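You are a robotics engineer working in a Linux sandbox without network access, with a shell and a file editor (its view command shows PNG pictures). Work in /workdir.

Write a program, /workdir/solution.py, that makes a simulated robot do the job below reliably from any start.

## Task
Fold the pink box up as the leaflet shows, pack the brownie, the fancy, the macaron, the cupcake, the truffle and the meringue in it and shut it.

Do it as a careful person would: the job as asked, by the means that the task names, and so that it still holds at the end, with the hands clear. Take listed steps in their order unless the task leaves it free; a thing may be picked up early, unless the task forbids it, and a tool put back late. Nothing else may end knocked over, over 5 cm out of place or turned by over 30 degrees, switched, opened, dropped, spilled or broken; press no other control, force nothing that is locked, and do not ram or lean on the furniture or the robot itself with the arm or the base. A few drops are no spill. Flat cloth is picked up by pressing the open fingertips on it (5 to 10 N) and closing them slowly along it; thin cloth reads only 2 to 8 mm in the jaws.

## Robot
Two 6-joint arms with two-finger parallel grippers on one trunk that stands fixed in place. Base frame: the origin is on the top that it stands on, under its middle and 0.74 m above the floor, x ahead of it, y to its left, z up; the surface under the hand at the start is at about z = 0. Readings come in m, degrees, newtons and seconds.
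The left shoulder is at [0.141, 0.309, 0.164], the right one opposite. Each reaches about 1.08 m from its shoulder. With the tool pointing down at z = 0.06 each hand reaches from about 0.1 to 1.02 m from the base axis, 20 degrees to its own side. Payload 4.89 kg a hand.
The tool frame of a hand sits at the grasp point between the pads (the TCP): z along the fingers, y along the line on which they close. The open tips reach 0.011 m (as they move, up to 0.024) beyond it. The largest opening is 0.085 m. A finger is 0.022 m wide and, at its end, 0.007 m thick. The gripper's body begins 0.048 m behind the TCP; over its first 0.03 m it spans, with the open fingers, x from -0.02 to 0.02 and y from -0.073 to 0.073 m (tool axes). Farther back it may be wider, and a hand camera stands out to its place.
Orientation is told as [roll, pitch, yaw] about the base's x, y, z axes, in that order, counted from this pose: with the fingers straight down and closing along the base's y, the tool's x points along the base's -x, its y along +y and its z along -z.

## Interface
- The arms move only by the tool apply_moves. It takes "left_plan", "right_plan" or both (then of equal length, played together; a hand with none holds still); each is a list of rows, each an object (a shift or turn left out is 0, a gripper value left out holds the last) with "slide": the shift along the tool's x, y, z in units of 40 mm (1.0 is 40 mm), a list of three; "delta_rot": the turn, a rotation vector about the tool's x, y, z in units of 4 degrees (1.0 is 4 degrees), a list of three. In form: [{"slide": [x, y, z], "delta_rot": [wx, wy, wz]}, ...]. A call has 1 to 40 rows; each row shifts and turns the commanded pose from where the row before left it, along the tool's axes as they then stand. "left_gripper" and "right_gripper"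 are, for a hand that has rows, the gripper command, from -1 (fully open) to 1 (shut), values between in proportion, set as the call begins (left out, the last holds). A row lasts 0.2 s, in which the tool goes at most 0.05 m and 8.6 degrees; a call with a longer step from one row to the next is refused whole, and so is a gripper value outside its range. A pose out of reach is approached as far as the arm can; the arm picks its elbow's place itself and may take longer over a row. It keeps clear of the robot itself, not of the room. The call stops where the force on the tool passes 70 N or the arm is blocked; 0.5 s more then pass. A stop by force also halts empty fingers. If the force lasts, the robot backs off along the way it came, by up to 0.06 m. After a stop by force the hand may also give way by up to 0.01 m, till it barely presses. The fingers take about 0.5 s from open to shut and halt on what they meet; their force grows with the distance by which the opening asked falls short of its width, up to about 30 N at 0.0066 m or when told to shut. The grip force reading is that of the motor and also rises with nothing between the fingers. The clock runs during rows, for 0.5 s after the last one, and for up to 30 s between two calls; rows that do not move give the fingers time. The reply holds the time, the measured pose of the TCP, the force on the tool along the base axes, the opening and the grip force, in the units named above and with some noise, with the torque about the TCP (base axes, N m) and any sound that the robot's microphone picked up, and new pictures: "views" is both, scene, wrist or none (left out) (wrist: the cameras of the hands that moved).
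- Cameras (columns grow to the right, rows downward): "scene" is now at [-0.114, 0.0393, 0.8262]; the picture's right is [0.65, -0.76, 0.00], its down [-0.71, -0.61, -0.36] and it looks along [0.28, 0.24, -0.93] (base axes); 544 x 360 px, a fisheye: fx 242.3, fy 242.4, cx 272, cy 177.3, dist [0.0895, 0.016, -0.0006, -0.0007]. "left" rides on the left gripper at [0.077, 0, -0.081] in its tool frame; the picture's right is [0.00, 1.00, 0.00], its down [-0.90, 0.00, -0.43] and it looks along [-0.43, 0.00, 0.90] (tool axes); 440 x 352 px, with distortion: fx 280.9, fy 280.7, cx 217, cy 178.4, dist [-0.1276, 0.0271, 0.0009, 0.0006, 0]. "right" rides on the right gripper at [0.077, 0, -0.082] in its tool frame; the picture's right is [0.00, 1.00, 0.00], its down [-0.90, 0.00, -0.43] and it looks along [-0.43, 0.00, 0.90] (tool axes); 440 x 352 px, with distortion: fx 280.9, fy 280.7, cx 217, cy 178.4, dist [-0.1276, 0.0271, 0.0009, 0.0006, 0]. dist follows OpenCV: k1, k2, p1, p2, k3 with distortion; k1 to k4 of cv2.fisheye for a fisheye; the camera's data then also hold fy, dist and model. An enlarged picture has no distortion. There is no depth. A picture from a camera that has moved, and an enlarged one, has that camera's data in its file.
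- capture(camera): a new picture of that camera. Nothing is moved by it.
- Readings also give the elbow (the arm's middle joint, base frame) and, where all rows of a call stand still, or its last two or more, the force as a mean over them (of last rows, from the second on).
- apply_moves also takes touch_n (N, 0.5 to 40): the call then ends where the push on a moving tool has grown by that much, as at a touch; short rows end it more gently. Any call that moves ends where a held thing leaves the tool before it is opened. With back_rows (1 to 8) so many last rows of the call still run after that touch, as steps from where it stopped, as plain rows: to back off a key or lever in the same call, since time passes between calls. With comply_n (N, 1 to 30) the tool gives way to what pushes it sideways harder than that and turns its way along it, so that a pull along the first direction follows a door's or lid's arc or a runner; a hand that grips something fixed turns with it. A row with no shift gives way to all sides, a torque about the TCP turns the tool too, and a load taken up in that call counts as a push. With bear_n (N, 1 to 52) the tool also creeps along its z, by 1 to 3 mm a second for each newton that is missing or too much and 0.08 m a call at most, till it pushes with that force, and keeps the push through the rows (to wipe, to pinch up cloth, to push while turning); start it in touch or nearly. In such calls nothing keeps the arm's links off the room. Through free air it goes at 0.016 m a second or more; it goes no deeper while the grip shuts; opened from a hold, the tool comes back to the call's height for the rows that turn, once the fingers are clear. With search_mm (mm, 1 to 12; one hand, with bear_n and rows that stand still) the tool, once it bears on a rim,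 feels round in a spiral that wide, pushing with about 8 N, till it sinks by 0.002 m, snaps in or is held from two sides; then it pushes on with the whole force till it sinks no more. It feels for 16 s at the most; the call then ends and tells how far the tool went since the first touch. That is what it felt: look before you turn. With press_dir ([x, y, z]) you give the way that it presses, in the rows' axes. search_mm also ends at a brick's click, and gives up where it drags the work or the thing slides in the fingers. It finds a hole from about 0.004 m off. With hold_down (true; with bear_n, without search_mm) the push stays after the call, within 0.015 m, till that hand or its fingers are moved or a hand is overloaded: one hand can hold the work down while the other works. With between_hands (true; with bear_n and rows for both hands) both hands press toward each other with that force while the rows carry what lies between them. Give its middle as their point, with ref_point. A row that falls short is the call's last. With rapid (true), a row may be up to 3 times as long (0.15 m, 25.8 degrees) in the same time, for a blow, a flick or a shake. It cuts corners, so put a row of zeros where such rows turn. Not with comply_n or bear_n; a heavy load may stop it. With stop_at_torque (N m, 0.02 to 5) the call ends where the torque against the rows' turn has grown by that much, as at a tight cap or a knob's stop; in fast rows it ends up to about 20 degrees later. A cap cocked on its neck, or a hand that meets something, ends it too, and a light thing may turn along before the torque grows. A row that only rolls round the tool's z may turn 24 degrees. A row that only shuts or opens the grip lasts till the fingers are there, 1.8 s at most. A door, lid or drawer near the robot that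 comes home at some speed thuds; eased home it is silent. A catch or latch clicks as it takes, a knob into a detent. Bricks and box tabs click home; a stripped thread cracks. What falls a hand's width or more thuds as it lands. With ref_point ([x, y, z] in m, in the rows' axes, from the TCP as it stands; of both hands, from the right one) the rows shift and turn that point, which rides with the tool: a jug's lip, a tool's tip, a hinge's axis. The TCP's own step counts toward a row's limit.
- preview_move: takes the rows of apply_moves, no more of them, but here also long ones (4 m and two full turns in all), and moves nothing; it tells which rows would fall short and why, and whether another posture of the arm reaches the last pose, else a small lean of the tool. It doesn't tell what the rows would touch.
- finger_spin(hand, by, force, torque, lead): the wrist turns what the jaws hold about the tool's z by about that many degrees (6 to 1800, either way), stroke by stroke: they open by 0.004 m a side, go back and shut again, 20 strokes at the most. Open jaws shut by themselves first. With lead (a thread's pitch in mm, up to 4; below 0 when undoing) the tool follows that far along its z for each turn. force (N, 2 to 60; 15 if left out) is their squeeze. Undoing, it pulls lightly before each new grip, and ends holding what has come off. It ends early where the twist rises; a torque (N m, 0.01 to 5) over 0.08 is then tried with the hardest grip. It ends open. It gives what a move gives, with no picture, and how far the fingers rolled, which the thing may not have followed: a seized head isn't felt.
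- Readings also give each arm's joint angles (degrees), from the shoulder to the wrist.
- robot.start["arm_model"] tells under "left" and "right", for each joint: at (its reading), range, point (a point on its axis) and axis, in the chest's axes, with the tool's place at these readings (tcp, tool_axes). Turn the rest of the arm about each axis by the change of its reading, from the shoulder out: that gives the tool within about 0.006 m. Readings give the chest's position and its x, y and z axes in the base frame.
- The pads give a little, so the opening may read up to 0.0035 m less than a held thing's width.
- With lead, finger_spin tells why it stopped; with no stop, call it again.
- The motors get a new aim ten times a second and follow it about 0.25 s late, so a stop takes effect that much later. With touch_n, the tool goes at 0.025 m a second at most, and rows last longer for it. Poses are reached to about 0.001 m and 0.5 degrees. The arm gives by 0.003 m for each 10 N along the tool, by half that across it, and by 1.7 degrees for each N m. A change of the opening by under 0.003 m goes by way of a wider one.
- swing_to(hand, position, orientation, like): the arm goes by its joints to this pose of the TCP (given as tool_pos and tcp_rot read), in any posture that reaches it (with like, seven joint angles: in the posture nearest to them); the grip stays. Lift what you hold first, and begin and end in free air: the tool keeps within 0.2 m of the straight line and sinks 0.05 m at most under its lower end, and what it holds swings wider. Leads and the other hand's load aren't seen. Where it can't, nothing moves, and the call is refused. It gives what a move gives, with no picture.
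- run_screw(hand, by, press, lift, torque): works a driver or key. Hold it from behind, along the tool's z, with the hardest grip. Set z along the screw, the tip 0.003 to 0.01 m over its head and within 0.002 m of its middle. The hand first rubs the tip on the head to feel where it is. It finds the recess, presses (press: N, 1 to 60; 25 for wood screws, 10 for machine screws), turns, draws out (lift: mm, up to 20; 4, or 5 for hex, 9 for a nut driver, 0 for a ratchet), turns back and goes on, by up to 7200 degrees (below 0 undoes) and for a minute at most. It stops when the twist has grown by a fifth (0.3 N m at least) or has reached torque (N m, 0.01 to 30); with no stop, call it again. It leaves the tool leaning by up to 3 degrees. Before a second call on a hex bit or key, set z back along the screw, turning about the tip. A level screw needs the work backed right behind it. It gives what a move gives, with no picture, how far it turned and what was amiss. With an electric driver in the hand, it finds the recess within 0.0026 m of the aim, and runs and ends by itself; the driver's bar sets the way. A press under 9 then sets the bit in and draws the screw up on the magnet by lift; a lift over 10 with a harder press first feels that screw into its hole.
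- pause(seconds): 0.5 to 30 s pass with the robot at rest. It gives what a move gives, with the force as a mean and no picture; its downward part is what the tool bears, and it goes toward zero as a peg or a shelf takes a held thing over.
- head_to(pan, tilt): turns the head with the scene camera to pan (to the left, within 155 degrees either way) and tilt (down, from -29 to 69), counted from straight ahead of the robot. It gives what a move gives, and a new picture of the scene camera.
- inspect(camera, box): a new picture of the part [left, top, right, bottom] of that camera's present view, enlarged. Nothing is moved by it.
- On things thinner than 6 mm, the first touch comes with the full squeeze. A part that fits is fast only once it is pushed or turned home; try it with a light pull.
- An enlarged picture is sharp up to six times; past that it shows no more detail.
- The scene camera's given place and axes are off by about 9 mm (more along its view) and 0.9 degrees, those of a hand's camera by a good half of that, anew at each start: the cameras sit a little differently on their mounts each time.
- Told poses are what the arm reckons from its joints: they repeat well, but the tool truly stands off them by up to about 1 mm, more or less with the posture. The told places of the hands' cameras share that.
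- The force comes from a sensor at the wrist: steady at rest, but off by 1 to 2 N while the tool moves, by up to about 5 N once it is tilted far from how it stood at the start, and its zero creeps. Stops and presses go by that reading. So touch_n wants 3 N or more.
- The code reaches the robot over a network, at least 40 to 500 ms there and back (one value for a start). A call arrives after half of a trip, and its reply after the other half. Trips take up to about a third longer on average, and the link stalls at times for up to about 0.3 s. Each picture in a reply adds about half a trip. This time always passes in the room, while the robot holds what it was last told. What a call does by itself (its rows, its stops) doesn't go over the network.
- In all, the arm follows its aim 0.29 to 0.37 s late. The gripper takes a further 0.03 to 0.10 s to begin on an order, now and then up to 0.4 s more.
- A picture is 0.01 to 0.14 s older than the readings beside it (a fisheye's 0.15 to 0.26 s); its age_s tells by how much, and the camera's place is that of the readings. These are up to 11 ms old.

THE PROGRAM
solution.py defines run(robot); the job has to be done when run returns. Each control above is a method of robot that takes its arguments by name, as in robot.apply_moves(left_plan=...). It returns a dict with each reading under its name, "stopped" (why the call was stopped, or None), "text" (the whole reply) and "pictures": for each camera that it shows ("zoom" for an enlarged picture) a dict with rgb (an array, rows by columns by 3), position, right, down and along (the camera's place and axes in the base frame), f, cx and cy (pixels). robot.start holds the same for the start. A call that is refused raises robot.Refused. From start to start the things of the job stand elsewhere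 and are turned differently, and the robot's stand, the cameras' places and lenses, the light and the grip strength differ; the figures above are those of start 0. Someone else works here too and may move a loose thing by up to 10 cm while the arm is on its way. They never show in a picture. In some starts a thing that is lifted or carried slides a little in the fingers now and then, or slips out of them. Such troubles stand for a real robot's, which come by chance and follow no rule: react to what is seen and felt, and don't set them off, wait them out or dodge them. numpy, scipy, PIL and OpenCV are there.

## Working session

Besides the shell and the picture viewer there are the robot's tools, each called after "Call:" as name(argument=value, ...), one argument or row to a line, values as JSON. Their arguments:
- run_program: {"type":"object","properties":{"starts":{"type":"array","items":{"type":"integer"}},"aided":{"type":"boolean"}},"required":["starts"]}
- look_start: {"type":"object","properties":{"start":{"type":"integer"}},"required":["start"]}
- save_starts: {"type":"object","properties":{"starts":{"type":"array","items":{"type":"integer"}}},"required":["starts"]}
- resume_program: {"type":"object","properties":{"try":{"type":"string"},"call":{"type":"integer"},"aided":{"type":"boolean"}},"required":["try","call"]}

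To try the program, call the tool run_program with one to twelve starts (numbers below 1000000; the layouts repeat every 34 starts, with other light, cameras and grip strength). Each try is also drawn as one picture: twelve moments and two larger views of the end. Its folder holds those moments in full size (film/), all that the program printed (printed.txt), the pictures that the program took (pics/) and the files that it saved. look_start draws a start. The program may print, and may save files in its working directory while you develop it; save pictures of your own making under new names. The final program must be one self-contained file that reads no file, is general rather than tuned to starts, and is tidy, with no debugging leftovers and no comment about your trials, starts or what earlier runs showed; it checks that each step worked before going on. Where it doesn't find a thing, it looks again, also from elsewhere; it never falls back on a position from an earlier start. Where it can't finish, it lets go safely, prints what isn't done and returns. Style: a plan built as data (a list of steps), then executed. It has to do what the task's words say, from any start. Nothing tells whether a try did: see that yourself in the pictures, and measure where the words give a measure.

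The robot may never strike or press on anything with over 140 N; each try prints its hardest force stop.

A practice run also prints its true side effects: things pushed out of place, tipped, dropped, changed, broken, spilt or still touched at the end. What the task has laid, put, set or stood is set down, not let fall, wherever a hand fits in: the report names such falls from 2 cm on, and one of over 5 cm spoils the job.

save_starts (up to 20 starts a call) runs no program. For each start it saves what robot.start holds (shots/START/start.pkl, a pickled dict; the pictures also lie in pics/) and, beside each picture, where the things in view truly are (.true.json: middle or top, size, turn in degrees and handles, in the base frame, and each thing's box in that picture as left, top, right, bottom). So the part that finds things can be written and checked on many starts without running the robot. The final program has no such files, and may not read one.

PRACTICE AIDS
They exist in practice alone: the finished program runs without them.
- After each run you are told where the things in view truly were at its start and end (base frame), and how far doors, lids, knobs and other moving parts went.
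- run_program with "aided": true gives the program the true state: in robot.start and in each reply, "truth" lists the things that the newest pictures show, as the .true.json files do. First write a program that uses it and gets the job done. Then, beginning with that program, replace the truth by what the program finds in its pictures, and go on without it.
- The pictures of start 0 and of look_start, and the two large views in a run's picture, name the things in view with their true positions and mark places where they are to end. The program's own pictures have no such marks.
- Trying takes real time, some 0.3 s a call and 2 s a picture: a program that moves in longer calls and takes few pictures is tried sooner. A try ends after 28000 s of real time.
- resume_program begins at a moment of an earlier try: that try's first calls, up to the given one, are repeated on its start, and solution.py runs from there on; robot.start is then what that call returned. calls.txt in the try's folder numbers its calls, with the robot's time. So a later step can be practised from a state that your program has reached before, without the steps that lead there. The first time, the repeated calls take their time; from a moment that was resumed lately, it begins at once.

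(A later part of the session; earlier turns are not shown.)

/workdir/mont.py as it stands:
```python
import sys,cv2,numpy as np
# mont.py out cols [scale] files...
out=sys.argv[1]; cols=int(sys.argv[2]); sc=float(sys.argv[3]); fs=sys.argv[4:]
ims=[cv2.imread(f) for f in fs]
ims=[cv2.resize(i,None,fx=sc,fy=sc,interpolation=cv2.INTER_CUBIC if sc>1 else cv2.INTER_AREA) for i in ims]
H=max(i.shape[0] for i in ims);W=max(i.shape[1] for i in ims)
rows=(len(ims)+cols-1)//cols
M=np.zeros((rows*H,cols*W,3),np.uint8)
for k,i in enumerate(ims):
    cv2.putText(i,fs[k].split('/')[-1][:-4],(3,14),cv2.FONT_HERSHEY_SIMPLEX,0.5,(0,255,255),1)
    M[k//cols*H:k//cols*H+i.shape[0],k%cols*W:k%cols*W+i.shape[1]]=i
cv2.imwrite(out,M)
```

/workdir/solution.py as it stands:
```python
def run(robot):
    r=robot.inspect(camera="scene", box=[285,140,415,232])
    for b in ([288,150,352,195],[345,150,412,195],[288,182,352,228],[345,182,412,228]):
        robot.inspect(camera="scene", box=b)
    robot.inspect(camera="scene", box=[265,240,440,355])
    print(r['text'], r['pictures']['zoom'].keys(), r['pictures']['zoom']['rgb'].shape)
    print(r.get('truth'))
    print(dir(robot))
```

View /workdir/tmp/m.png

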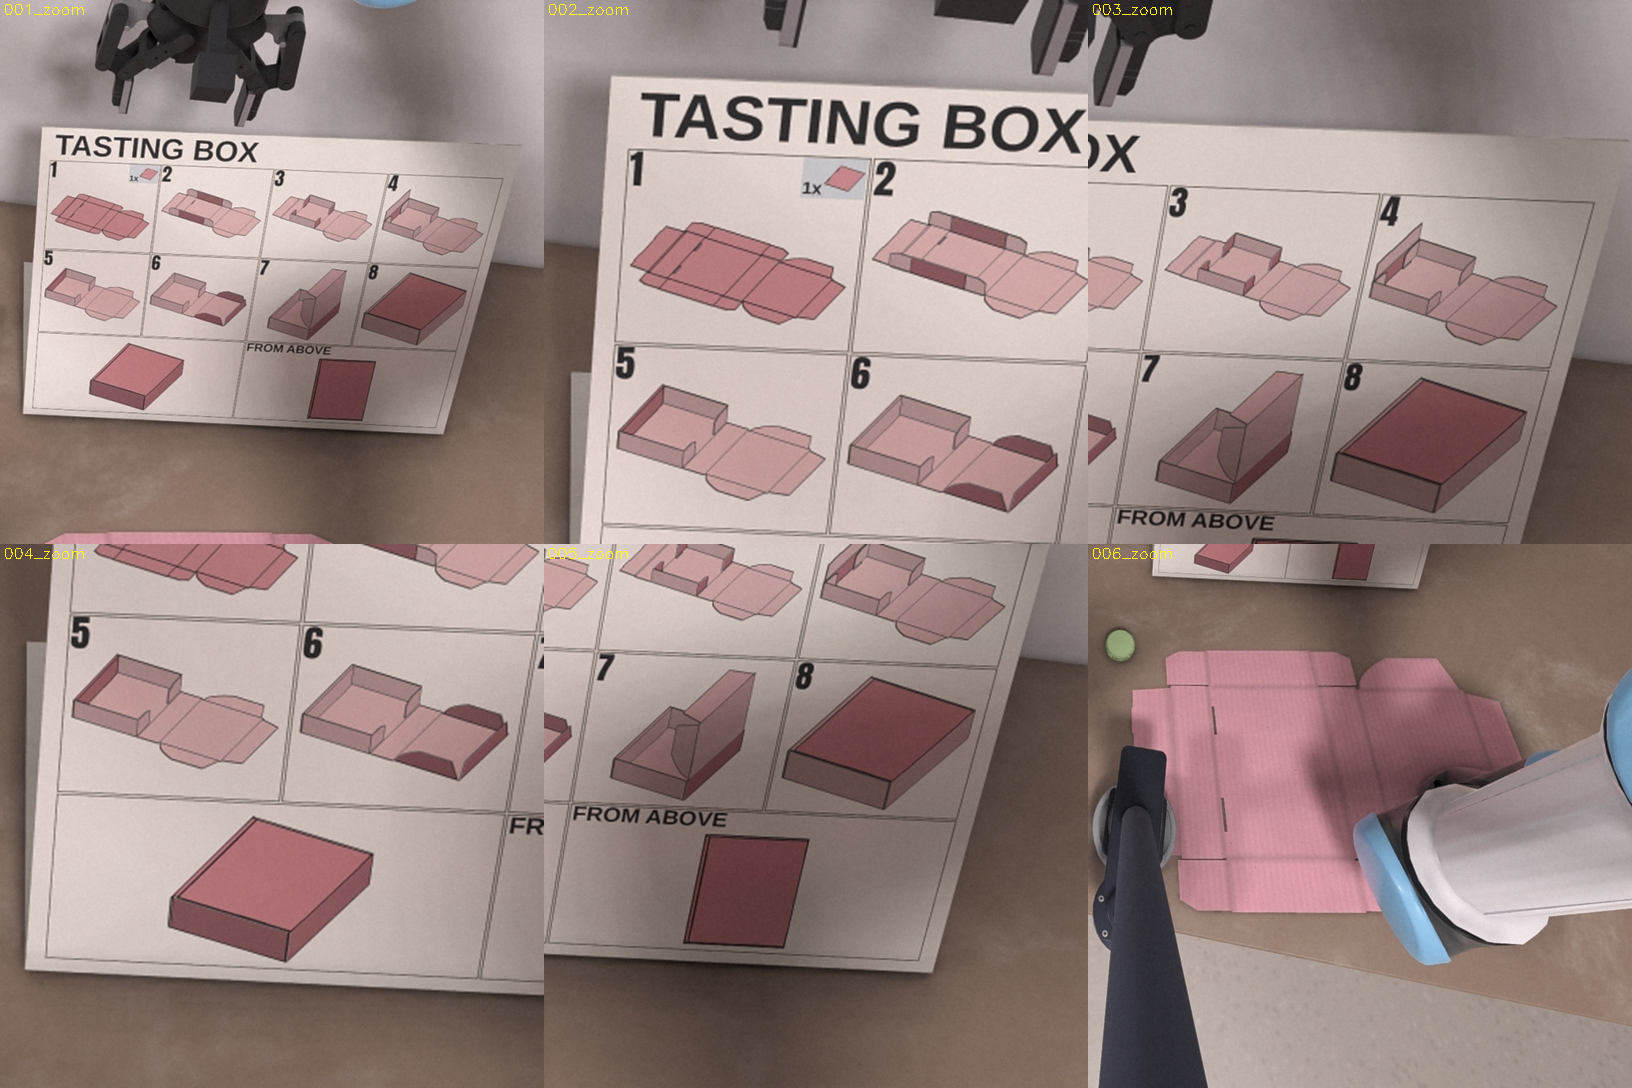

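View /workdir/runs/003_start11/film.png

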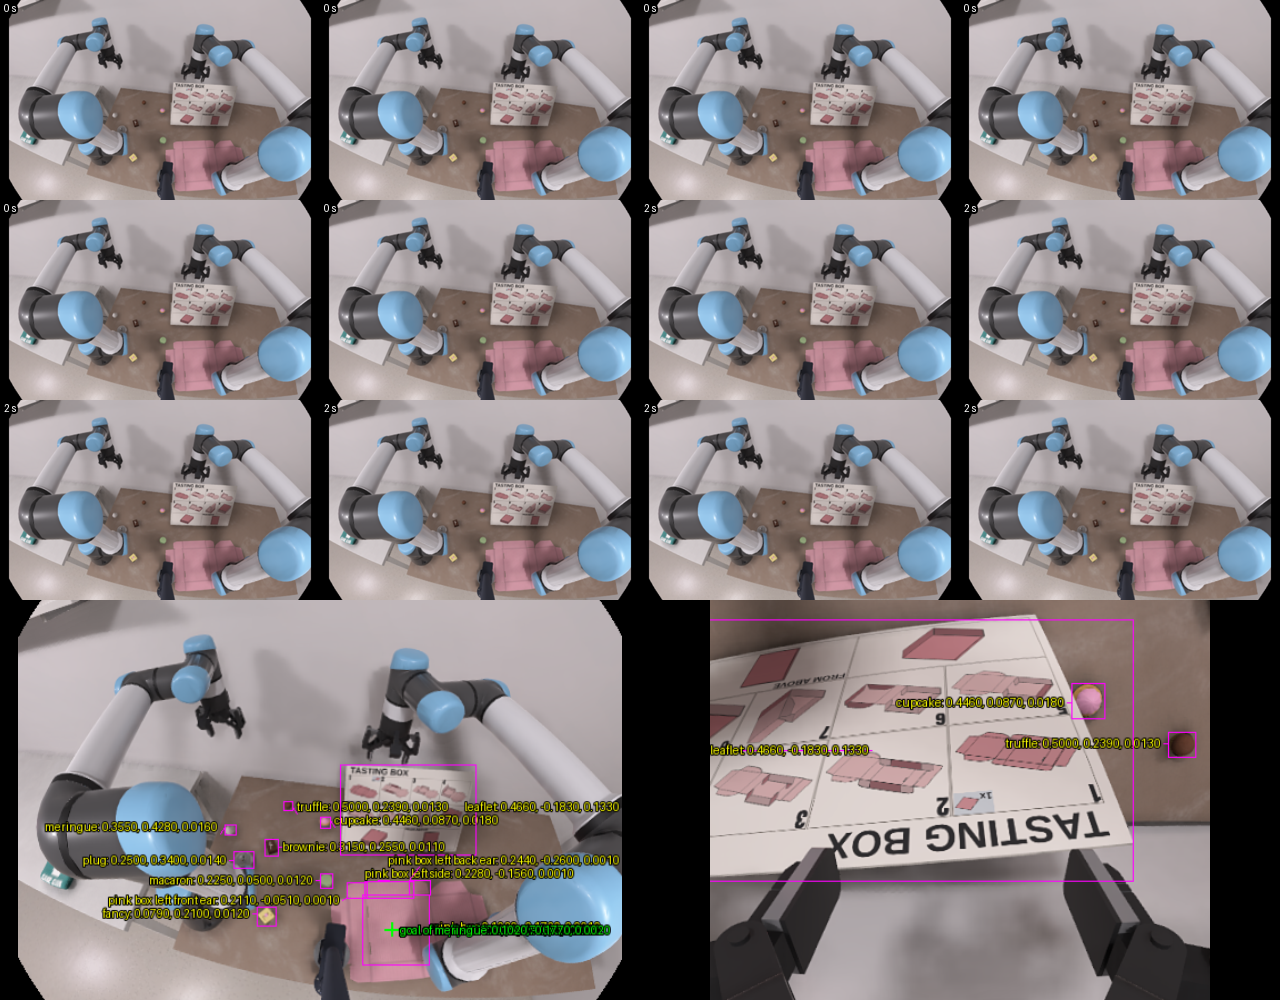

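```bash
cd /workdir; cat > kin.py <<'E'
import numpy as np
from scipy.spatial.transform import Rotation as Rot
R0=np.diag([-1.,1,-1])
def rot(axis,deg): 
    a=np.array(axis,float); return Rot.from_rotvec(a/np.linalg.norm(a)*np.radians(deg)).as_matrix()
BASE={'left':np.array([0.06,0.42,0.164]),'right':np.array([0.06,-0.42,0.164])}
def fk(hand,q):
    q1,q2,_,q3,q4,q5,q6=q
    s=1 if hand=='right' else -1
    A=rot([0,0,1],s*q1); o=BASE[hand]
    sh=o+A@[0,.138,0]
    B=A@rot([0,1,0],q2); el=sh+B@[0,-.131,.425]
    C=B@rot([0,1,0],q3); w1=el+C@[0,0,.392]
    D=C@rot([0,-1,0],q4); w2=w1+D@[0,.127,0]
    w3=w2+D@[.1,0,0]
    E=D@rot([-s,0,0],q5-90)
    F=E@rot([0,0,-s],q6)
    tcp=w3+F@[0,0,-.242]
    return dict(o=o,sh=sh,el=el,w1=w1,w2=w2,w3=w3,tcp=tcp,R=F@R0,A=A,B=B,C=C,D=D)
RANGE=np.array([[-170,170],[-95,112],[0,0],[2,164],[-66,273],[-170,170],[-175,175.]])
def ik(hand,p,R):
    s=1 if hand=='right' else -1
    F=R@R0; w3=np.array(p)+F@[0,0,.242]-BASE[hand]
    r=np.hypot(*w3[:2]); out=[]
    if r<.134: return out
    for b1 in (0,1):
        d=np.arcsin(.134/r); a=np.arctan2(w3[1],w3[0])-(d if b1==0 else np.pi-d)
        a=(np.degrees(a)+180)%360-180
        A=rot([0,0,1],a); G=A.T@F; w=A.T@w3; z=G[:,2]
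        for b2 in (0,1):
            e=np.degrees(np.arcsin(np.clip(z[1],-1,1)))   # rotation about -x
            if b2: e=180-e
            ce=np.cos(np.radians(e))
            th=np.degrees(np.arctan2(z[0]/ce,z[2]/ce))
            D=rot([0,1,0],th); E=D@rot([-1,0,0],e)
            M=E.T@G; q6=-s*np.degrees(np.arctan2(M[1,0],M[0,0]))
            q5=(s*e+90+180)%360-180
            w1=w-D@[.1,0,0]; L=np.hypot(w1[0],w1[2])
            c=(L*L-.425**2-.392**2)/(2*.425*.392)
            if abs(c)>1: continue
            q3=np.degrees(np.arccos(c))
            q2=np.degrees(np.arctan2(w1[0],w1[2])-np.arctan2(.392*np.sin(np.radians(q3)),.425+.392*c))
            q4=(q2+q3-th+76)%360-76
            out.append((b1,b2,np.array([s*a,q2,0,q3,q4,q5,q6])))
    return out
def margin(q): 
    m=np.minimum(q-RANGE[:,0],RANGE[:,1]-q); m[2]=999; return m.min()
if __name__=='__main__':
    import pickle
    for i in (0,1,4):
        d=pickle.load(open(f'shots/{i}/start.pkl','rb'))
        for h in ('left','right'):
            m=d['arm_model'][h]; f=fk(h,m['at']); print(f['tcp'].round(4),d[h+'_tool_pos'],np.abs(f['R']-np.array(m['tool_axes']).T).max().round(4), m['point'][0])
            print(ik(h,f['tcp'],f['R'])[0][2].round(2),m['at'])
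E
python3 kin.py; python3 -c "import mujoco" ; python3 -c "import matplotlib"; which gcc g++ cc
python3 -c "
import json,glob
for i in range(24):
    try: t=json.load(open(f'shots/{i}/pics/000_scene.true.json'))['things']
    except: continue
    d={x['name']:x for x in t}
    print(i,d['pink box']['centre'][:2],d['pink box']['yaw']%360,d['pink box']['size'],'leaf',d['leaflet']['centre'][:2],d['leaflet']['yaw'],[ (n[:3],d[n]['centre'][:2]) for n in d if not n.startswith('pink') and n!='leaflet' and d[n]['centre'][1]<0.14], [n for n in d if not n.startswith('pink') and n not in 'leaflet plug brownie fancy macaron cupcake truffle meringue'])
"
```

```text
[0.2461 0.7224 0.3208] [0.4043, 0.5061, 0.3208] 0.0001 [0.06, 0.42, 0.0]
[-36.18 -22.61   0.   111.68  89.12  90.06 -36.15] [-36.18, -22.61, 0.0, 111.68, 89.12, 90.06, -36.15]
[0.4729 0.0417 0.2903] [0.4728, 0.0414, 0.2903] 0.0001 [0.06, -0.42, 0.0]
[35.7  15.69  0.   80.29 95.96 90.   35.69] [35.7, 15.69, 0.0, 80.29, 95.96, 90.0, 35.69]
[0.3834 0.6881 0.3136] [0.4795, 0.438, 0.3137] 0.0001 [0.06, 0.42, 0.0]
[-21.05 -12.68   0.   106.05  93.4   90.01 -21.06] [-21.05, -12.68, 0.0, 106.05, 93.4, 90.01, -21.06]
[ 0.5591 -0.0468  0.2464] [0.5593, -0.0468, 0.2465] 0.0001 [0.06, -0.42, 0.0]
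[ 24.38  17.13   0.    84.91 102.06  90.02  24.36] [24.38, 17.13, 0.0, 84.91, 102.06, 90.02, 24.36]
[0.0309 0.8235 0.2444] [0.2896, 0.7531, 0.2443] 0.0001 [0.06, 0.42, 0.0]
[-74.77 -13.58   0.   116.96 103.4   90.01 -74.77] [-74.77, -13.58, 0.0, 116.96, 103.4, 90.01, -74.77]
[0.4713 0.0547 0.2881] [0.4713, 0.0548, 0.2883] 0.0001 [0.06, -0.42, 0.0]
[36.78 16.92  0.   79.01 95.94 90.01 36.71] [36.78, 16.92, 0.0, 79.01, 95.94, 90.01, 36.71]
0 [0.028, -0.153] 171.0 [0.202, 0.159, 0.002] leaf [0.391, -0.153] -83.0 [('fan', [0.0, 0.118]), ('mer', [0.117, 0.109])] []
1 [0.087, -0.188] 142.0 [0.202, 0.159, 0.002] leaf [0.429, -0.22] -85.0 [('bro', [0.273, 0.003])] []
2 [0.078, -0.175] 167.0 [0.202, 0.159, 0.002] leaf [0.414, -0.34] -105.0 [('bro', [0.433, 0.093]), ('fan', [0.199, 0.126]), ('mac', [0.354, -0.005])] []
3 [0.152, -0.25] 178.0 [0.202, 0.159, 0.002] leaf [0.443, -0.281] -104.0 [('bro', [0.348, 0.095]), ('mac', [0.381, 0.004])] []
4 [0.136, -0.165] 166.0 [0.202, 0.159, 0.002] leaf [0.441, -0.117] -90.0 [('fan', [0.064, 0.079]), ('cup', [0.252, 0.131])] []
5 [0.153, -0.22] 197.0 [0.202, 0.159, 0.002] leaf [0.482, -0.302] -98.0 [('bro', [0.277, 0.119]), ('fan', [0.079, 0.086]), ('cup', [0.314, -0.002])] []
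6 [0.076, -0.219] 206.0 [0.202, 0.159, 0.002] leaf [0.435, -0.222] -94.0 [('bro', [0.033, 0.099]), ('cup', [0.179, 0.131])] []
7 [0.091, -0.235] 144.0 [0.202, 0.159, 0.002] leaf [0.43, -0.188] -96.0 [('cup', [0.447, 0.112])] []
8 [0.054, -0.177] 173.0 [0.202, 0.159, 0.002] leaf [0.446, -0.24] -79.0 [('fan', [0.416, 0.036]), ('mac', [0.286, 0.035])] []
9 [0.092, -0.216] 142.0 [0.202, 0.159, 0.002] leaf [0.405, -0.222] -87.0 [] []
10 [0.072, -0.18] 190.0 [0.202, 0.159, 0.002] leaf [0.421, -0.3] -90.0 [('bro', [0.48, 0.008]), ('fan', [0.344, 0.028]), ('mac', [0.202, 0.08])] []
11 [0.102, -0.176] 189.0 [0.202, 0.159, 0.002] leaf [0.466, -0.183] -84.0 [('mac', [0.225, 0.05]), ('cup', [0.446, 0.087])] []
12 [0.053, -0.201] 143.0 [0.202, 0.159, 0.002] leaf [0.383, -0.267] -96.0 [('bro', [0.491, 0.07])] []
13 [0.126, -0.188] 175.0 [0.202, 0.159, 0.002] leaf [0.471, -0.105] -89.0 [('mac', [0.28, -0.005]), ('mer', [0.221, 0.064])] []
14 [0.166, -0.167] 206.0 [0.202, 0.159, 0.002] leaf [0.467, -0.015] -78.0 [] []
15 [0.071, -0.24] 153.0 [0.202, 0.159, 0.002] leaf [0.479, -0.192] -86.0 [('fan', [0.262, 0.043]), ('mac', [0.503, 0.089]), ('cup', [0.393, 0.085])] []
16 [0.115, -0.203] 181.0 [0.202, 0.159, 0.002] leaf [0.49, -0.153] -97.0 [('bro', [0.006, 0.131]), ('fan', [0.291, 0.13]), ('mac', [0.092, 0.115])] []
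17 [0.047, -0.198] 190.0 [0.202, 0.159, 0.002] leaf [0.41, -0.248] -92.0 [('mac', [0.23, 0.102]), ('cup', [0.393, 0.055])] []
18 [0.092, -0.182] 188.0 [0.202, 0.159, 0.002] leaf [0.446, -0.232] -83.0 [('fan', [0.067, 0.112]), ('cup', [0.401, 0.09])] []
19 [0.073, -0.235] 206.0 [0.202, 0.159, 0.002] leaf [0.426, -0.245] -84.0 [('bro', [0.272, 0.103])] []
21 [-0.002, -0.228] 186.0 [0.202, 0.159, 0.002] leaf [0.463, -0.289] -80.0 [('bro', [0.45, 0.125]), ('mac', [0.142, 0.049])] []
22 [0.169, -0.246] 169.0 [0.202, 0.159, 0.002] leaf [0.457, -0.342] -88.0 [('bro', [0.429, 0.138]), ('fan', [0.238, 0.053]), ('mac', [0.266, 0.125]), ('cup', [0.322, 0.02])] []
23 [0.052, -0.246] 189.0 [0.202, 0.159, 0.002] leaf [0.477, -0.302] -83.0 [('fan', [0.022, 0.091]), ('mac', [0.274, -0.084]), ('cup', [0.455, 0.114])] []Traceback (most recent call last):
  File "<string>", line 1, in <module>
    import matplotlib
ModuleNotFoundError: No module named 'matplotlib'
which: no gcc in (/usr/local/sbin:/usr/local/bin:/usr/sbin:/usr/bin:/sbin:/bin)
which: no g++ in (/usr/local/sbin:/usr/local/bin:/usr/sbin:/usr/bin:/sbin:/bin)
which: no cc in (/usr/local/sbin:/usr/local/bin:/usr/sbin:/usr/bin:/sbin:/bin)
```

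```bash
cd /workdir; python3 - <<'E'
import re
s=open('kin.py').read()
s=s.replace("""def fk(hand,q):
    q1,q2,_,q3,q4,q5,q6=q
    s=1 if hand=='right' else -1
""","""MIR=np.diag([1.,-1,1])
def fk(hand,q):
    if hand=='left':
        return {k:(MIR@v if v.ndim==1 else MIR@v@MIR) for k,v in fk('right',q).items()}
    q1,q2,_,q3,q4,q5,q6=q
    s=1
""").replace("""def ik(hand,p,R):
    s=1 if hand=='right' else -1
""","""def ik(hand,p,R):
    if hand=='left': return ik('right',MIR@p,MIR@R@MIR)
    s=1
""")
open('kin.py','w').write(s)
E
python3 kin.py | head -4; python3 -c "import mujoco; print(mujoco.__version__)"
cat > lib0.py <<'E'
import numpy as np, cv2, json, pickle, time
from scipy.spatial.transform import Rotation as Rot
R0=np.diag([-1.,1,-1])
def rot(axis,deg):
    a=np.array(axis,float); return Rot.from_rotvec(a/np.linalg.norm(a)*np.radians(deg)).as_matrix()
def rpy(r,p,y): return Rot.from_euler('xyz',[r,p,y],degrees=True).as_matrix()@R0
def to_rpy(R): return Rot.from_matrix(R@R0).as_euler('xyz',degrees=True)
class Bot:
    def __init__(s,robot):
        s.r=robot; s.last=robot.start; s.truth={}; s.note(robot.start)
    def note(s,r):
        if 'left_tool_pos' in r: s.last=r
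        for t in r.get('truth') or []: s.truth[t['name']]=t
        return r
    def pose(s,h): return np.array(s.last[h+'_tool_pos']),rpy(*s.last[h+'_tcp_rot'])
    def move(s,left=None,right=None,step=0.04,turn=8,**kw):
        W={h:w for h,w in (('left',left),('right',right)) if w is not None}
        n=max(len(w) for w in W.values())
        cur={h:s.pose(h) for h in W}; rows={h:[] for h in W}
        for i in range(n):
            tgt={h:W[h][min(i,len(W[h])-1)] for h in W}
            k=1
            for h in W:
                k=max(k,np.ceil(np.linalg.norm(np.array(tgt[h][0])-cur[h][0])/step-1e-6),np.ceil(np.degrees(Rot.from_matrix(cur[h][1].T@tgt[h][1]).magnitude())/turn-1e-6))
            for h in W:
                p,R=cur[h]; d=(np.array(tgt[h][0])-p)/k; w=Rot.from_matrix(R.T@tgt[h][1]).as_rotvec()/k
                for j in range(int(k)):
                    rows[h].append({'slide':(R.T@d/0.04).tolist(),'delta_rot':(np.degrees(w)/4).tolist()})
                    R=R@Rot.from_rotvec(w).as_matrix()
                cur[h]=(np.array(tgt[h][0]),tgt[h][1])
        N=len(next(iter(rows.values())))
        for a in range(0,N,40):
            k2=dict(kw)
            if a+40<N: k2.pop('views',None)
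            r=s.note(s.r.apply_moves(**{h+'_plan':rows[h][a:a+40] for h in W},**k2))
            if r['stopped']: print('STOP',r['stopped']); break
        for h in W:
            p,R=s.pose(h)
            print(h,'t',r['time_s'],'p',p,'err',((p-cur[h][0])*1000).round(1),np.degrees(Rot.from_matrix(R.T@cur[h][1]).magnitude()).round(1),'F',r[h+'_wrist_force'],'op',r[h+'_opening'],'q',r[h+'_joint angles'])
        return r
E
cat > e1.py <<'E'
def run(robot):
    b=Bot(robot)
    b.move(right=[([.45,-.1,.40],rpy(0,0,0)),([.25,-.15,.35],rpy(0,25,0))],views='wrist')
    print(b.last['text'])
    b.move(right=[([.35,-.3,.45],rpy(0,25,0)),([.3,-.7,.45],rpy(0,25,-45))],views='both')
    b.move(left=[([.3,.1,.35],rpy(0,0,0)),([.15,-.15,.25],rpy(0,25,0))],views='wrist')
    b.move(left=[([.17,-.3,.25],rpy(0,25,0))],views='wrist')
    b.move(left=[([.03,-.2,.2],rpy(0,25,-90))],views='wrist')
    b.move(left=[([.2,-.1,.25],rpy(0,25,0)),([.2,.0,.25],rpy(0,75,0))],views='wrist')
    b.move(left=[([.2,.0,.55],rpy(0,105,0))],views='wrist')
    b.move(left=[([.3,.2,.35],rpy(0,0,0))])
    b.note(robot.head_to(pan=-50,tilt=69))
    b.note(robot.inspect(camera='scene',box=[160,100,390,330]))
    for k,v in b.truth.items():
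        if 'pink' in k: print(v)
E
cat lib0.py e1.py > solution.py
```

```text
[0.4043 0.5061 0.3208] [0.4043, 0.5061, 0.3208] 0.0001 [0.06, 0.42, 0.0]
[-36.18 -22.61   0.   111.68  89.12  90.06 -36.15] [-36.18, -22.61, 0.0, 111.68, 89.12, 90.06, -36.15]
[0.4729 0.0417 0.2903] [0.4728, 0.0414, 0.2903] 0.0001 [0.06, -0.42, 0.0]
[35.7  15.69  0.   80.29 95.96 90.   35.69] [35.7, 15.69, 0.0, 80.29, 95.96, 90.0, 35.69]
3.10.0
```

Call:
run_program(
  starts=[11],
  aided=true,
)

```text
start 11: the program ran to its end; ended at 26 s after 10 calls; force stops 0; side effects: none; picture: runs/005_start11/film.png
truly, at the start (base frame, m): pink box middle [0.102, -0.176, 0.001], turned -171.0 degrees; brownie middle [0.315, 0.255, 0.011], turned 32.0 degrees; pink box inside top [0.102, -0.177, 0.002], turned -171.0 degrees; fancy middle [0.079, 0.21, 0.012], turned 143.0 degrees; macaron middle [0.225, 0.05, 0.012], turned -107.0 degrees; cupcake middle [0.446, 0.087, 0.018], turned -100.0 degrees; truffle middle [0.5, 0.239, 0.013], turned -21.0 degrees; meringue middle [0.355, 0.428, 0.016], turned -75.0 degrees; leaflet middle [0.466, -0.183, 0.133], turned -84.0 degrees; pink box left side middle [0.228, -0.156, 0.001], turned to 0.0 degrees (shut 90.0, open 0.0); plug middle [0.25, 0.34, 0.014], turned -168.0 degrees; pink box left front ear middle [0.211, -0.051, 0.001], turned to -0.0 degrees (shut 90.0, open 0.0); pink box left back ear middle [0.244, -0.26, 0.001], turned to 0.0 degrees (shut 90.0, open 0.0)
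truly, at the end (base frame, m): pink box middle [0.102, -0.176, 0.001], turned -171.0 degrees; brownie middle [0.315, 0.255, 0.011], turned 32.0 degrees; pink box inside top [0.102, -0.177, 0.002], turned -171.0 degrees; fancy middle [0.079, 0.21, 0.012], turned 143.0 degrees; macaron middle [0.225, 0.05, 0.012], turned -107.0 degrees; cupcake middle [0.446, 0.087, 0.018], turned -100.0 degrees; truffle middle [0.5, 0.239, 0.013], turned -21.0 degrees; meringue middle [0.355, 0.428, 0.016], turned -75.0 degrees; plug middle [0.25, 0.34, 0.014], turned -168.0 degrees; pink box left front ear middle [0.211, -0.051, 0.001], turned to -0.0 degrees (shut 90.0, open 0.0)
truly, parts that move: pink box left side turns from 90 (shut) to 0 (open) degrees: 0 at the start, 0 to 0 on the way, 0 at the end; pink box left front ear turns from 90 (shut) to 0 (open) degrees: -0 at the start, -0 to -0 on the way, -0 at the end; pink box left back ear turns from 90 (shut) to 0 (open) degrees: 0 at the start, 0 to 0 on the way, 0 at the end; pink box front wall turns from 90 (shut) to 0 (open) degrees: -0 at the start, -0 to -0 on the way, -0 at the end; pink box back wall turns from 90 (shut) to 0 (open) degrees: -0 at the start, -0 to -0 on the way, -0 at the end; pink box wall top turns from 90 (shut) to 0 (open) degrees: -0 at the start, -0 to -0 on the way, -0 at the end; pink box left lid wing turns from 90 (shut) to 0 (open) degrees: 0 at the start, 0 to 0 on the way, 0 at the end; pink box inner wall turns from 90 (shut) to 0 (open) degrees: -0 at the start, -0 to -0 on the way, -0 at the end
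e', 'top': [0.102, -0.177, 0.002], 'size': [0.176, 0.126], 'yaw': -171.0}
{'name': 'pink box left side', 'centre': [0.228, -0.156, 0.001], 'moves': 'turns', 'axis': [0.16, -0.99, 0.0], 'pivot': [0.202, -0.161, 0.001], 'now': 0.0, 'shut_open': [90.0, 0.0]}
{'name': 'pink box left front ear', 'centre': [0.211, -0.051, 0.001], 'handles': [[0.197, -0.031, 0.001]], 'moves': 'turns', 'axis': [0.99, 0.16, 0.0], 'pivot': [0.216, -0.08, 0.001], 'now': -0.0, 'shut_open': [90.0, 0.0]}
{'name': 'pink box left back ear', 'centre': [0.244, -0.26, 0.001], 'handles': [[0.237, -0.283, 0.001]], 'moves': 'turns', 'axis': [-0.99, -0.16, 0.0], 'pivot': [0.24, -0.233, 0.001], 'now': 0.0, 'shut_open': [90.0, 0.0]}
{'name': 'pink box front wall', 'centre': [0.086, -0.072, 0.001], 'moves': 'turns', 'axis': [0.99, 0.16, 0.0], 'pivot': [0.09, -0.098, 0.001], 'now': -0.0, 'shut_open': [90.0, 0.0]}
{'name': 'pink box back wall', 'centre': [0.119, -0.281, 0.001], 'moves': 'turns', 'axis': [-0.99, -0.16, 0.0], 'pivot': [0.115, -0.255, 0.001], 'now': -0.0, 'shut_open': [90.0, 0.0]}
{'name': 'pink box wall top', 'centre': [0.081, -0.044, 0.001], 'moves': 'turns', 'axis': [0.99, 0.16, 0.0], 'pivot': [0.082, -0.046, 0.001], 'now': -0.0, 'shut_open': [90.0, 0.0]}
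{'name': 'pink box left lid wing', 'centre': [0.252, -0.367, 0.001], 'handles': [[0.27, -0.376, 0.001]], 'moves': 'turns', 'axis': [0.16, -0.99, 0.0], 'pivot': [0.231, -0.367, 0.001], 'now': 0.0, 'shut_open': [90.0, 0.0]}
{'name': 'pink box inner wall', 'centre': [0.077, -0.016, 0.001], 'handles': [[0.074, 0.001, 0.001]], 'moves': 'turns', 'axis': [0.99, 0.16, 0.0], 'pivot': [0.081, -0.042, 0.001], 'now': -0.0, 'shut_open': [90.0, 0.0]}
{'name': 'pink box right side', 'centre': [-0.023, -0.196, 0.001], 'moves': 'turns', 'axis': [-0.16, 0.99, 0.0], 'pivot': [0.002, -0.192, 0.001], 'now': 0.0, 'shut_open': [90.0, 0.0]}
{'name': 'pink box lid', 'centre': [0.135, -0.381, 0.001], 'moves': 'turns', 'axis': [-0.99, -0.16, 0.0], 'pivot': [0.123, -0.306, 0.001], 'now': 0.0, 'shut_open': [90.0, 0.0]}
{'name': 'pink box right back ear', 'centre': [-0.007, -0.3, 0.001], 'handles': [[0.001, -0.32, 0.001]], 'moves': 'turns', 'axis': [-0.99, -0.16, 0.0], 'pivot': [-0.012, -0.272, 0.001], 'now': 0.0, 'shut_open': [90.0, 0.0]}
{'name': 'pink box right front ear', 'centre': [-0.04, -0.091, 0.001], 'handles': [[-0.039, -0.068, 0.001]], 'moves': 'turns', 'axis': [0.99, 0.16, 0.0], 'pivot': [-0.036, -0.12, 0.001], 'now': -0.0, 'shut_open': [90.0, 0.0]}
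```

```bash
cd /workdir; head -c 3500 runs/005_start11/printed.txt; python3 mont.py tmp/m.png 3 1 $(ls runs/005_start11/pics/*.png | grep -v 000_)
```

```text
right t 2.4 p [ 0.2496 -0.1501  0.3501] err [-0.4 -0.1  0.1] 0.1 F [-0.6, -1.0, 0.4] op 0.0852 q [23.1, -14.7, 0.0, 99.8, 61.8, 80.5, 21.1]
time_s: 2.4
left_tool_pos: [0.5017, 0.4095, 0.3407]
left_tcp_rot: [0.0, 0.0, 0.0]
left_wrist_force: [-1.4, 0.7, 0.1]
left_moment: [-0.1, -0.21, 0.0]
left_opening: 0.0852
left_grasp_force: 0.0
left_joint angles: [-16.3, -9.6, 0.0, 99.6, 90.0, 90.0, -16.3]
left_elbow: [-0.006, 0.393, 0.5831]
right_tool_pos: [0.2496, -0.1501, 0.3501]
right_tcp_rot: [-0.1, 24.9, 0.0]
right_wrist_force: [-0.6, -1.0, 0.4]
right_moment: [0.18, -0.11, -0.08]
right_opening: 0.0852
right_grasp_force: 0.0
right_joint angles: [23.1, -14.7, 0.0, 99.8, 61.8, 80.5, 21.1]
right_elbow: [-0.042, -0.4561, 0.5749]
right joints allow a turn about the tool's z of: [150.0, -190.0]
chest position: [-0.0, -0.0001, 0.1641]
chest axes: [[1.0, 0.0, 0.0], [0.0, 1.0, 0.0], [0.0, 0.0, 1.0]]
head pan, tilt: [9.1, 52.2]
right t 6.6 p [ 0.3001 -0.7005  0.4488] err [ 0.1 -0.5 -1.2] 0.6 F [0.0, 0.0, 0.1] op 0.0852 q [-65.0, -1.4, 0.0, 73.7, 48.1, 98.3, -18.1]
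left t 11.2 p [ 0.1488 -0.1482  0.2493] err [-1.2  1.8 -0.7] 0.2 F [0.0, 0.7, 1.0] op 0.0852 q [58.5, 14.2, 0.0, 88.1, 88.6, 69.0, 56.1]
left t 12.7 p [ 0.1596 -0.2249  0.2504] err [-10.4  75.1   0.4] 0.1 F [0.6, 0.8, 0.9] op 0.0852 q [61.2, 24.6, 0.0, 74.0, 86.0, 68.2, 58.8]
left t 14.2 p [ 0.1402 -0.2209  0.2424] err [110.2 -20.9  42.4] 76.5 F [0.0, 0.2, 1.2] op 0.0852 q [63.6, 26.7, 0.0, 71.2, 81.3, 71.0, 47.3]
left t 17.3 p [2.007e-01 1.000e-04 2.508e-01] err [0.7 0.1 0.8] 0.3 F [0.3, 1.6, 2.9] op 0.0852 q [34.5, 21.1, 0.0, 91.5, 41.0, 56.8, 10.4]
left t 19.8 p [0.2007 0.0009 0.5501] err [0.7 0.9 0.1] 0.6 F [0.3, 1.8, 4.5] op 0.0852 q [34.5, 26.2, 0.0, 58.2, -23.2, 57.1, -9.9]
left t 23.5 p [0.2979 0.1999 0.3494] err [-2.1 -0.1 -0.6] 0.7 F [-0.7, 1.1, 0.6] op 0.0852 q [18.2, -26.8, 0.0, 109.6, 82.1, 89.8, 18.2]
{'name': 'pink box', 'centre': [0.102, -0.176, 0.001], 'size': [0.202, 0.159, 0.002], 'yaw': -171.0, 'tilt': 0, 'foot_top_z': [0.0, 0.002]}
{'name': 'pink box inside', 'top': [0.102, -0.177, 0.002], 'size': [0.176, 0.126], 'yaw': -171.0}
{'name': 'pink box left side', 'centre': [0.228, -0.156, 0.001], 'moves': 'turns', 'axis': [0.16, -0.99, 0.0], 'pivot': [0.202, -0.161, 0.001], 'now': 0.0, 'shut_open': [90.0, 0.0]}
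{'name': 'pink box left front ear', 'centre': [0.211, -0.051, 0.001], 'handles': [[0.197, -0.031, 0.001]], 'moves': 'turns', 'axis': [0.99, 0.16, 0.0], 'pivot': [0.216, -0.08, 0.001], 'now': -0.0, 'shut_open': [90.0, 0.0]}
{'name': 'pink box left back ear', 'centre': [0.244, -0.26, 0.001], 'handles': [[0.237, -0.283, 0.001]], 'moves': 'turns', 'axis': [-0.99, -0.16, 0.0], 'pivot': [0.24, -0.233, 0.001], 'now': 0.0, 'shut_open': [90.0, 0.0]}
{'name': 'pink box front wall', 'centre': [0.086, -0.072, 0.001], 'moves': 'turns', 'axis': [0.99, 0.16, 0.0], 'pivot': [0.09, -0.098, 0.001], 'now': -0.0, 'shut_open': [90.0, 0.0]}
{'name': 'pink box back wall', 'centre': [0.119, -0.281, 0.001], 'moves': 'turns', 'axis': [-0.99, -0.16, 0.0], 'pivot': [0.115, -0.255, 0.001], 'now': -0.0, 'shut_open': [90.0, 0.0]}
{'name': 'pink box wall top', 'centre': [0.081, -0.044, 0.001], 'moves': 'turns', 'axis': [0.99, 0.16, 0.0], 'pivot': [0.082, -0.046, 0.001], 'now': -0.0, 'shut_open': [90.0, 0.0]}
{'name': 'pink box left lid wing', 'centre': [0.252, -0.367, 0.001], 'handles': [[0.27, -0.376, 0.001]], 'moves': 'turns', 'axis': [0.16, -0.99, 0.0], 'pivot': [0.231, -0.367, 0.001], 'now': 0.0, 'shu
```

View /workdir/tmp/m.png

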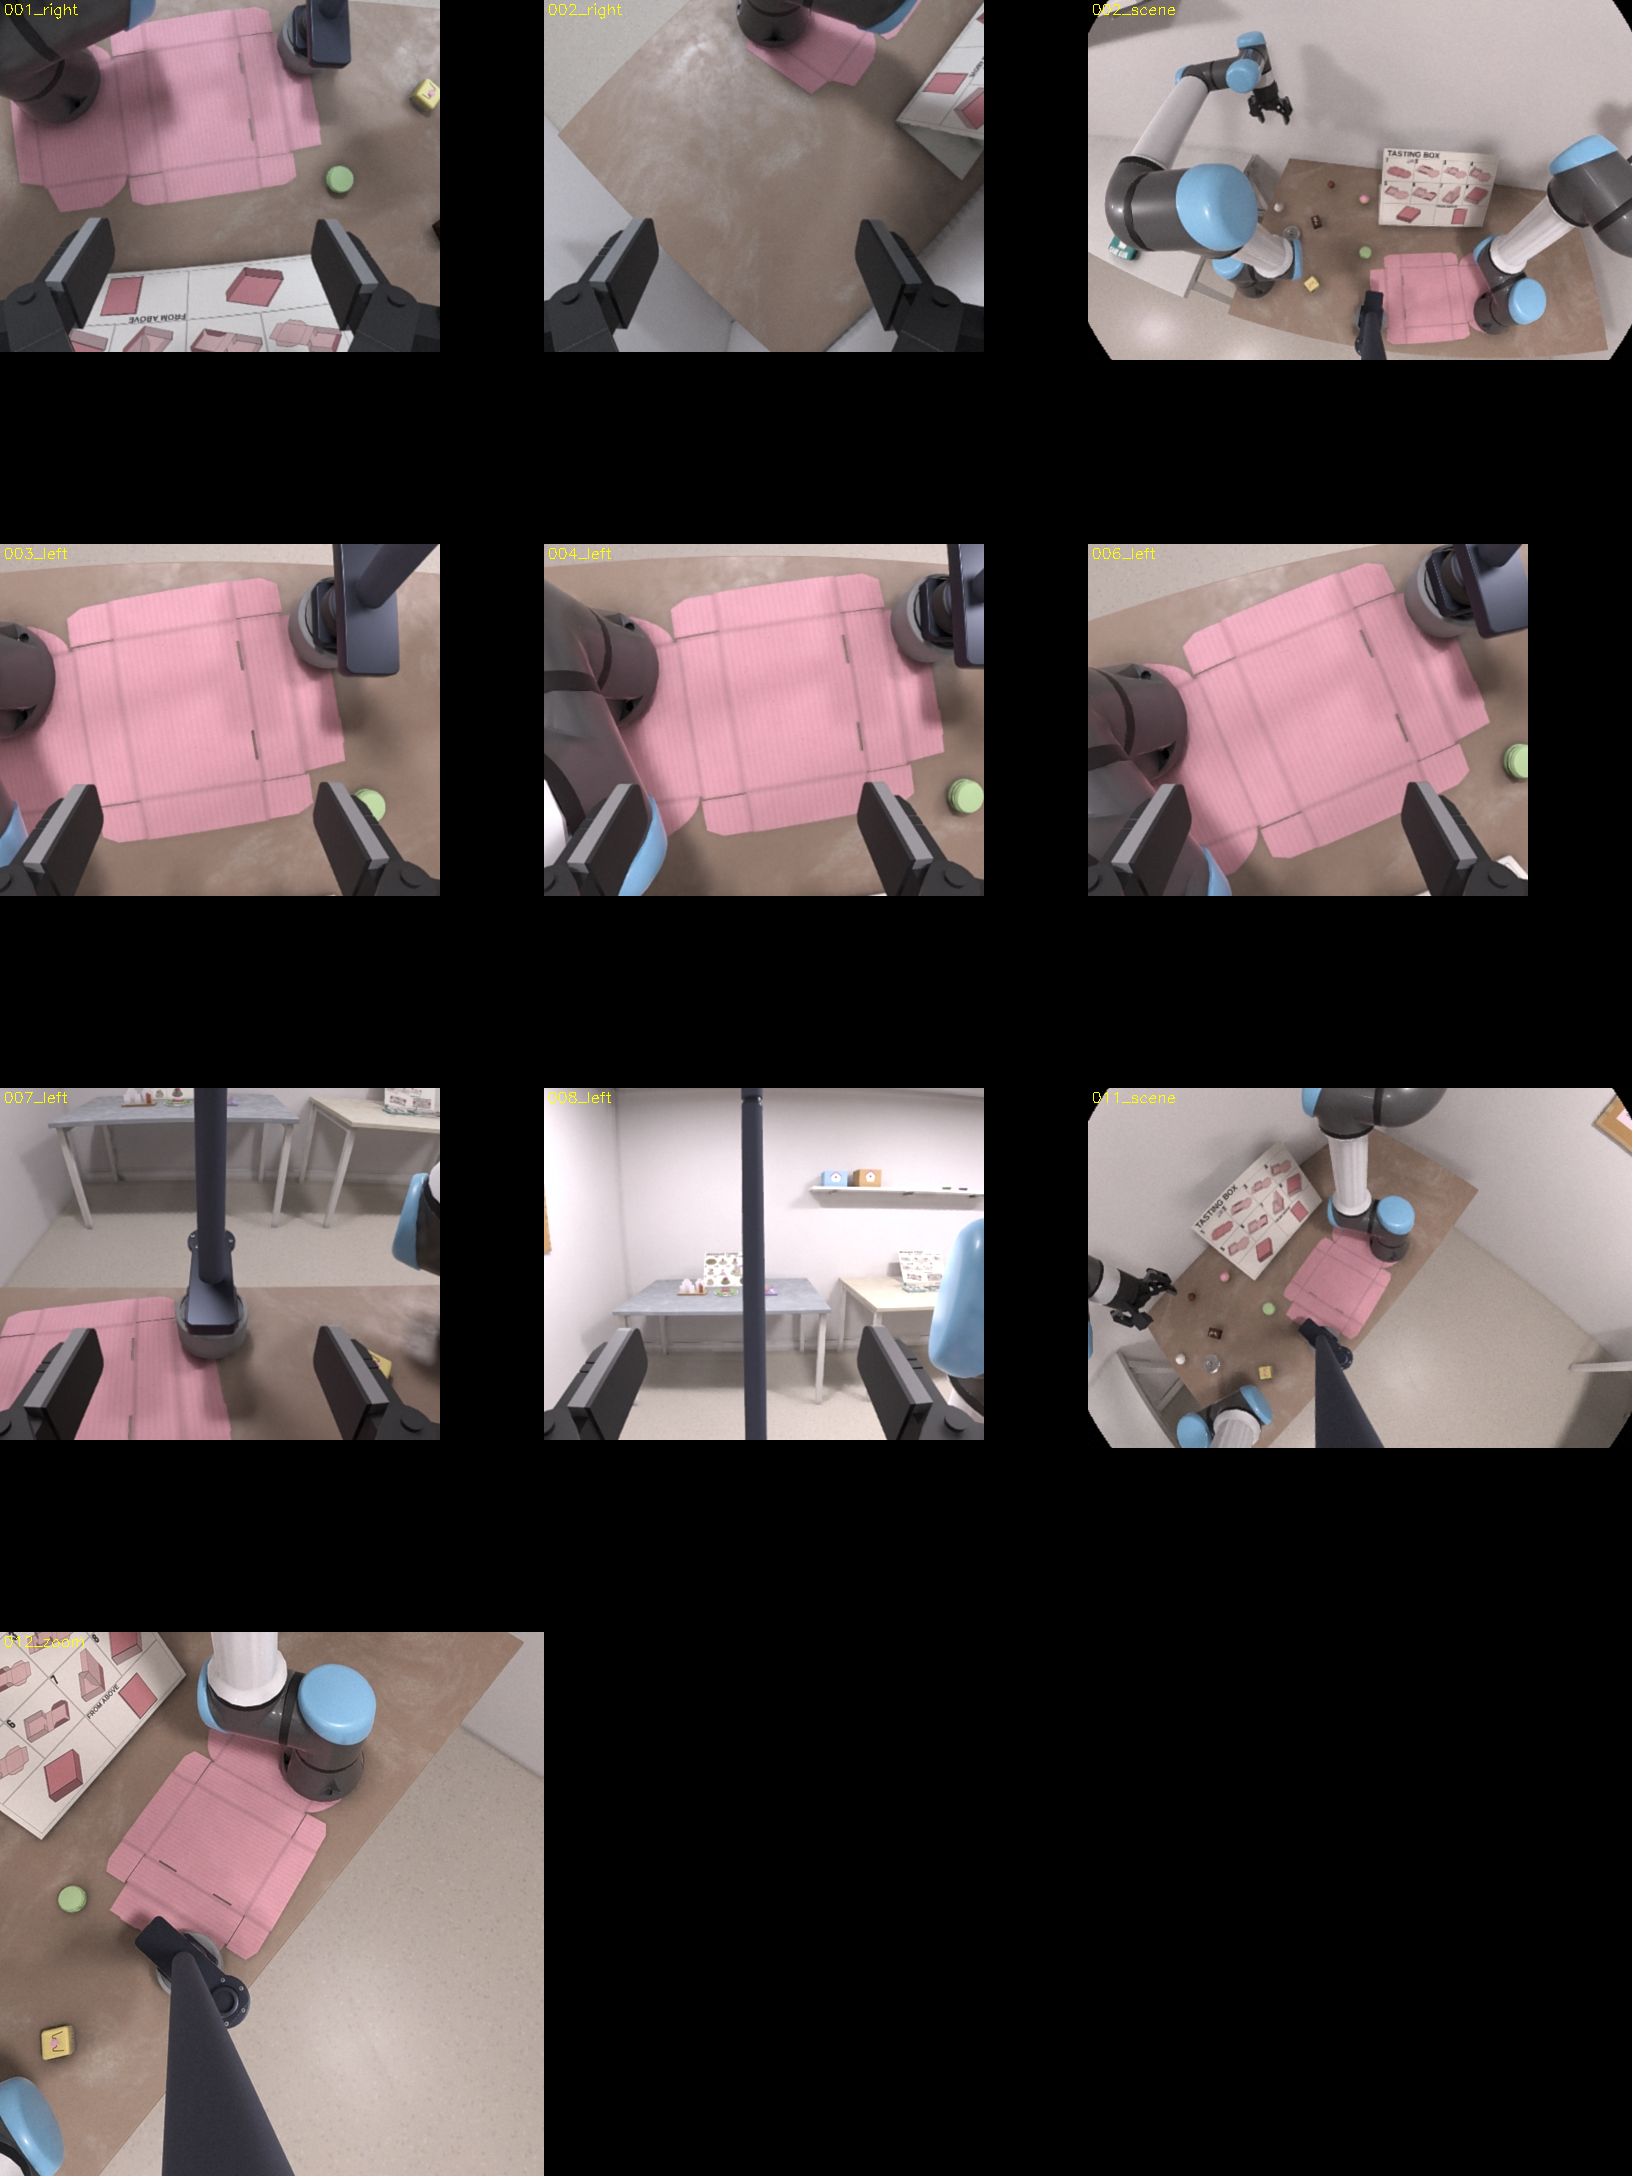

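```bash
cd /workdir; cat > cam.py <<'E'
import numpy as np, cv2, json
def load(f):
    c=json.load(open(f[:-4]+'.json')); c['rgb']=cv2.imread(f)[:,:,::-1].copy(); return c
def project(c,P):
    P=np.asarray(P,float); d=P-np.array(c['position'])
    x=d@np.array(c['right']); y=d@np.array(c['down']); z=d@np.array(c['along'])
    z=np.maximum(z,1e-3); a=x/z; b=y/z; k=c.get('dist')
    if c.get('model')=='fisheye':
        r=np.hypot(a,b)+1e-12; t=np.arctan(r); s=t*(1+k[0]*t**2+k[1]*t**4+k[2]*t**6+k[3]*t**8)/r; a,b=a*s,b*s
    elif k is not None:
        r2=a*a+b*b; s=1+k[0]*r2+k[1]*r2**2+k[4]*r2**3
        a,b=a*s+2*k[2]*a*b+k[3]*(r2+2*a*a),b*s+k[2]*(r2+2*b*b)+2*k[3]*a*b
    return np.stack([c['f']*a+c['cx'],c.get('fy',c['f'])*b+c['cy']],-1)
def rect(c,o,th,xr,yr,res,z=0.002):
    X,Y=np.meshgrid(np.arange(xr[1],xr[0],-res),np.arange(yr[1],yr[0],-res),indexing='ij')
    t=np.radians(th); P=np.stack([o[0]+X*np.cos(t)-Y*np.sin(t),o[1]+X*np.sin(t)+Y*np.cos(t),X*0+z],-1)
    uv=project(c,P).astype(np.float32)
    return cv2.remap(c['rgb'],uv[...,0],uv[...,1],cv2.INTER_CUBIC)
def grid(im,xr,yr,res,step=0.05):
    im=im.copy()
    for x in np.arange(np.ceil(xr[0]/step),xr[1]/step)*step:
        r=int(round((xr[1]-x)/res)); im[min(r,len(im)-1),::4]=(0,0,255); cv2.putText(im,f'{x*1000:.0f}',(0,r),0,.4,(255,255,0))
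    for y in np.arange(np.ceil(yr[0]/step),yr[1]/step)*step:
        r=int(round((yr[1]-y)/res)); im[::4,min(r,im.shape[1]-1)]=(0,0,255); cv2.putText(im,f'{y*1000:.0f}',(r,10),0,.4,(255,255,0))
    return im
E
cat >> lib0.py <<'E'
def tipz(w): return 0.011+np.sqrt(0.0575**2-(0.037-(0.0853-w)/2)**2)-0.044
def grip(w): return float(np.clip(1-2*w/0.085,-1,1))
def state(b):
    t=b.truth; x=t['pink box']
    print('  BOX',x['centre'],x['yaw']%360-180,x['tilt'],{k[9:]:v['now'] for k,v in t.items() if 'now' in v and abs(v['now'])>0.4})
def extra(r):
    print('  ',[l for l in r['text'].split('\n') if not l.startswith(('left_','right_','chest','head','time_s','right joints','left joints'))])
E
cat > e1.py <<'E'
def run(robot):
    b=Bot(robot)
    b.move(right=[([.45,-.1,.40],rpy(0,0,0)),([.42,-.25,.40],rpy(0,45,0))],left=[([.3,.1,.35],rpy(0,0,0))])
    R=rpy(0,0,-81)
    b.move(left=[([.2,-.15,.25],R),([.102,-.176,.1],R),([.102,-.176,.02],R)])
    r=b.move(left=[([.102,-.176,.0],R)],touch_n=4,step=.002,views='wrist'); extra(r); print(r.keys())
    p=b.pose('left')[0]
    for i in range(3):
        p[2]-=.001
        r=b.move(left=[(p,R)]*3); extra(r)
    R=rpy(0,0,-90)
    r=b.move(left=[([.17,-.18,p[2]],R)],step=.01,turn=2,views='scene'); extra(r); state(b)
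    r=b.move(left=[([.17,-.18,.1],R),([.17,-.2,.25],rpy(0,25,-90))],views='wrist'); extra(r); state(b)
    for bx in ([40,0,230,190],[210,0,400,190],[40,130,230,320],[210,130,400,320]): robot.inspect(camera='left',box=bx)
    b.move(left=[([.3,.1,.35],rpy(0,0,0))])
    b.move(right=[([.3,-.3,.3],rpy(0,25,0))],views='wrist')
    robot.inspect(camera='right',box=[0,40,250,290])
E
cat lib0.py e1.py > solution.py
```

```text
(no output)
```

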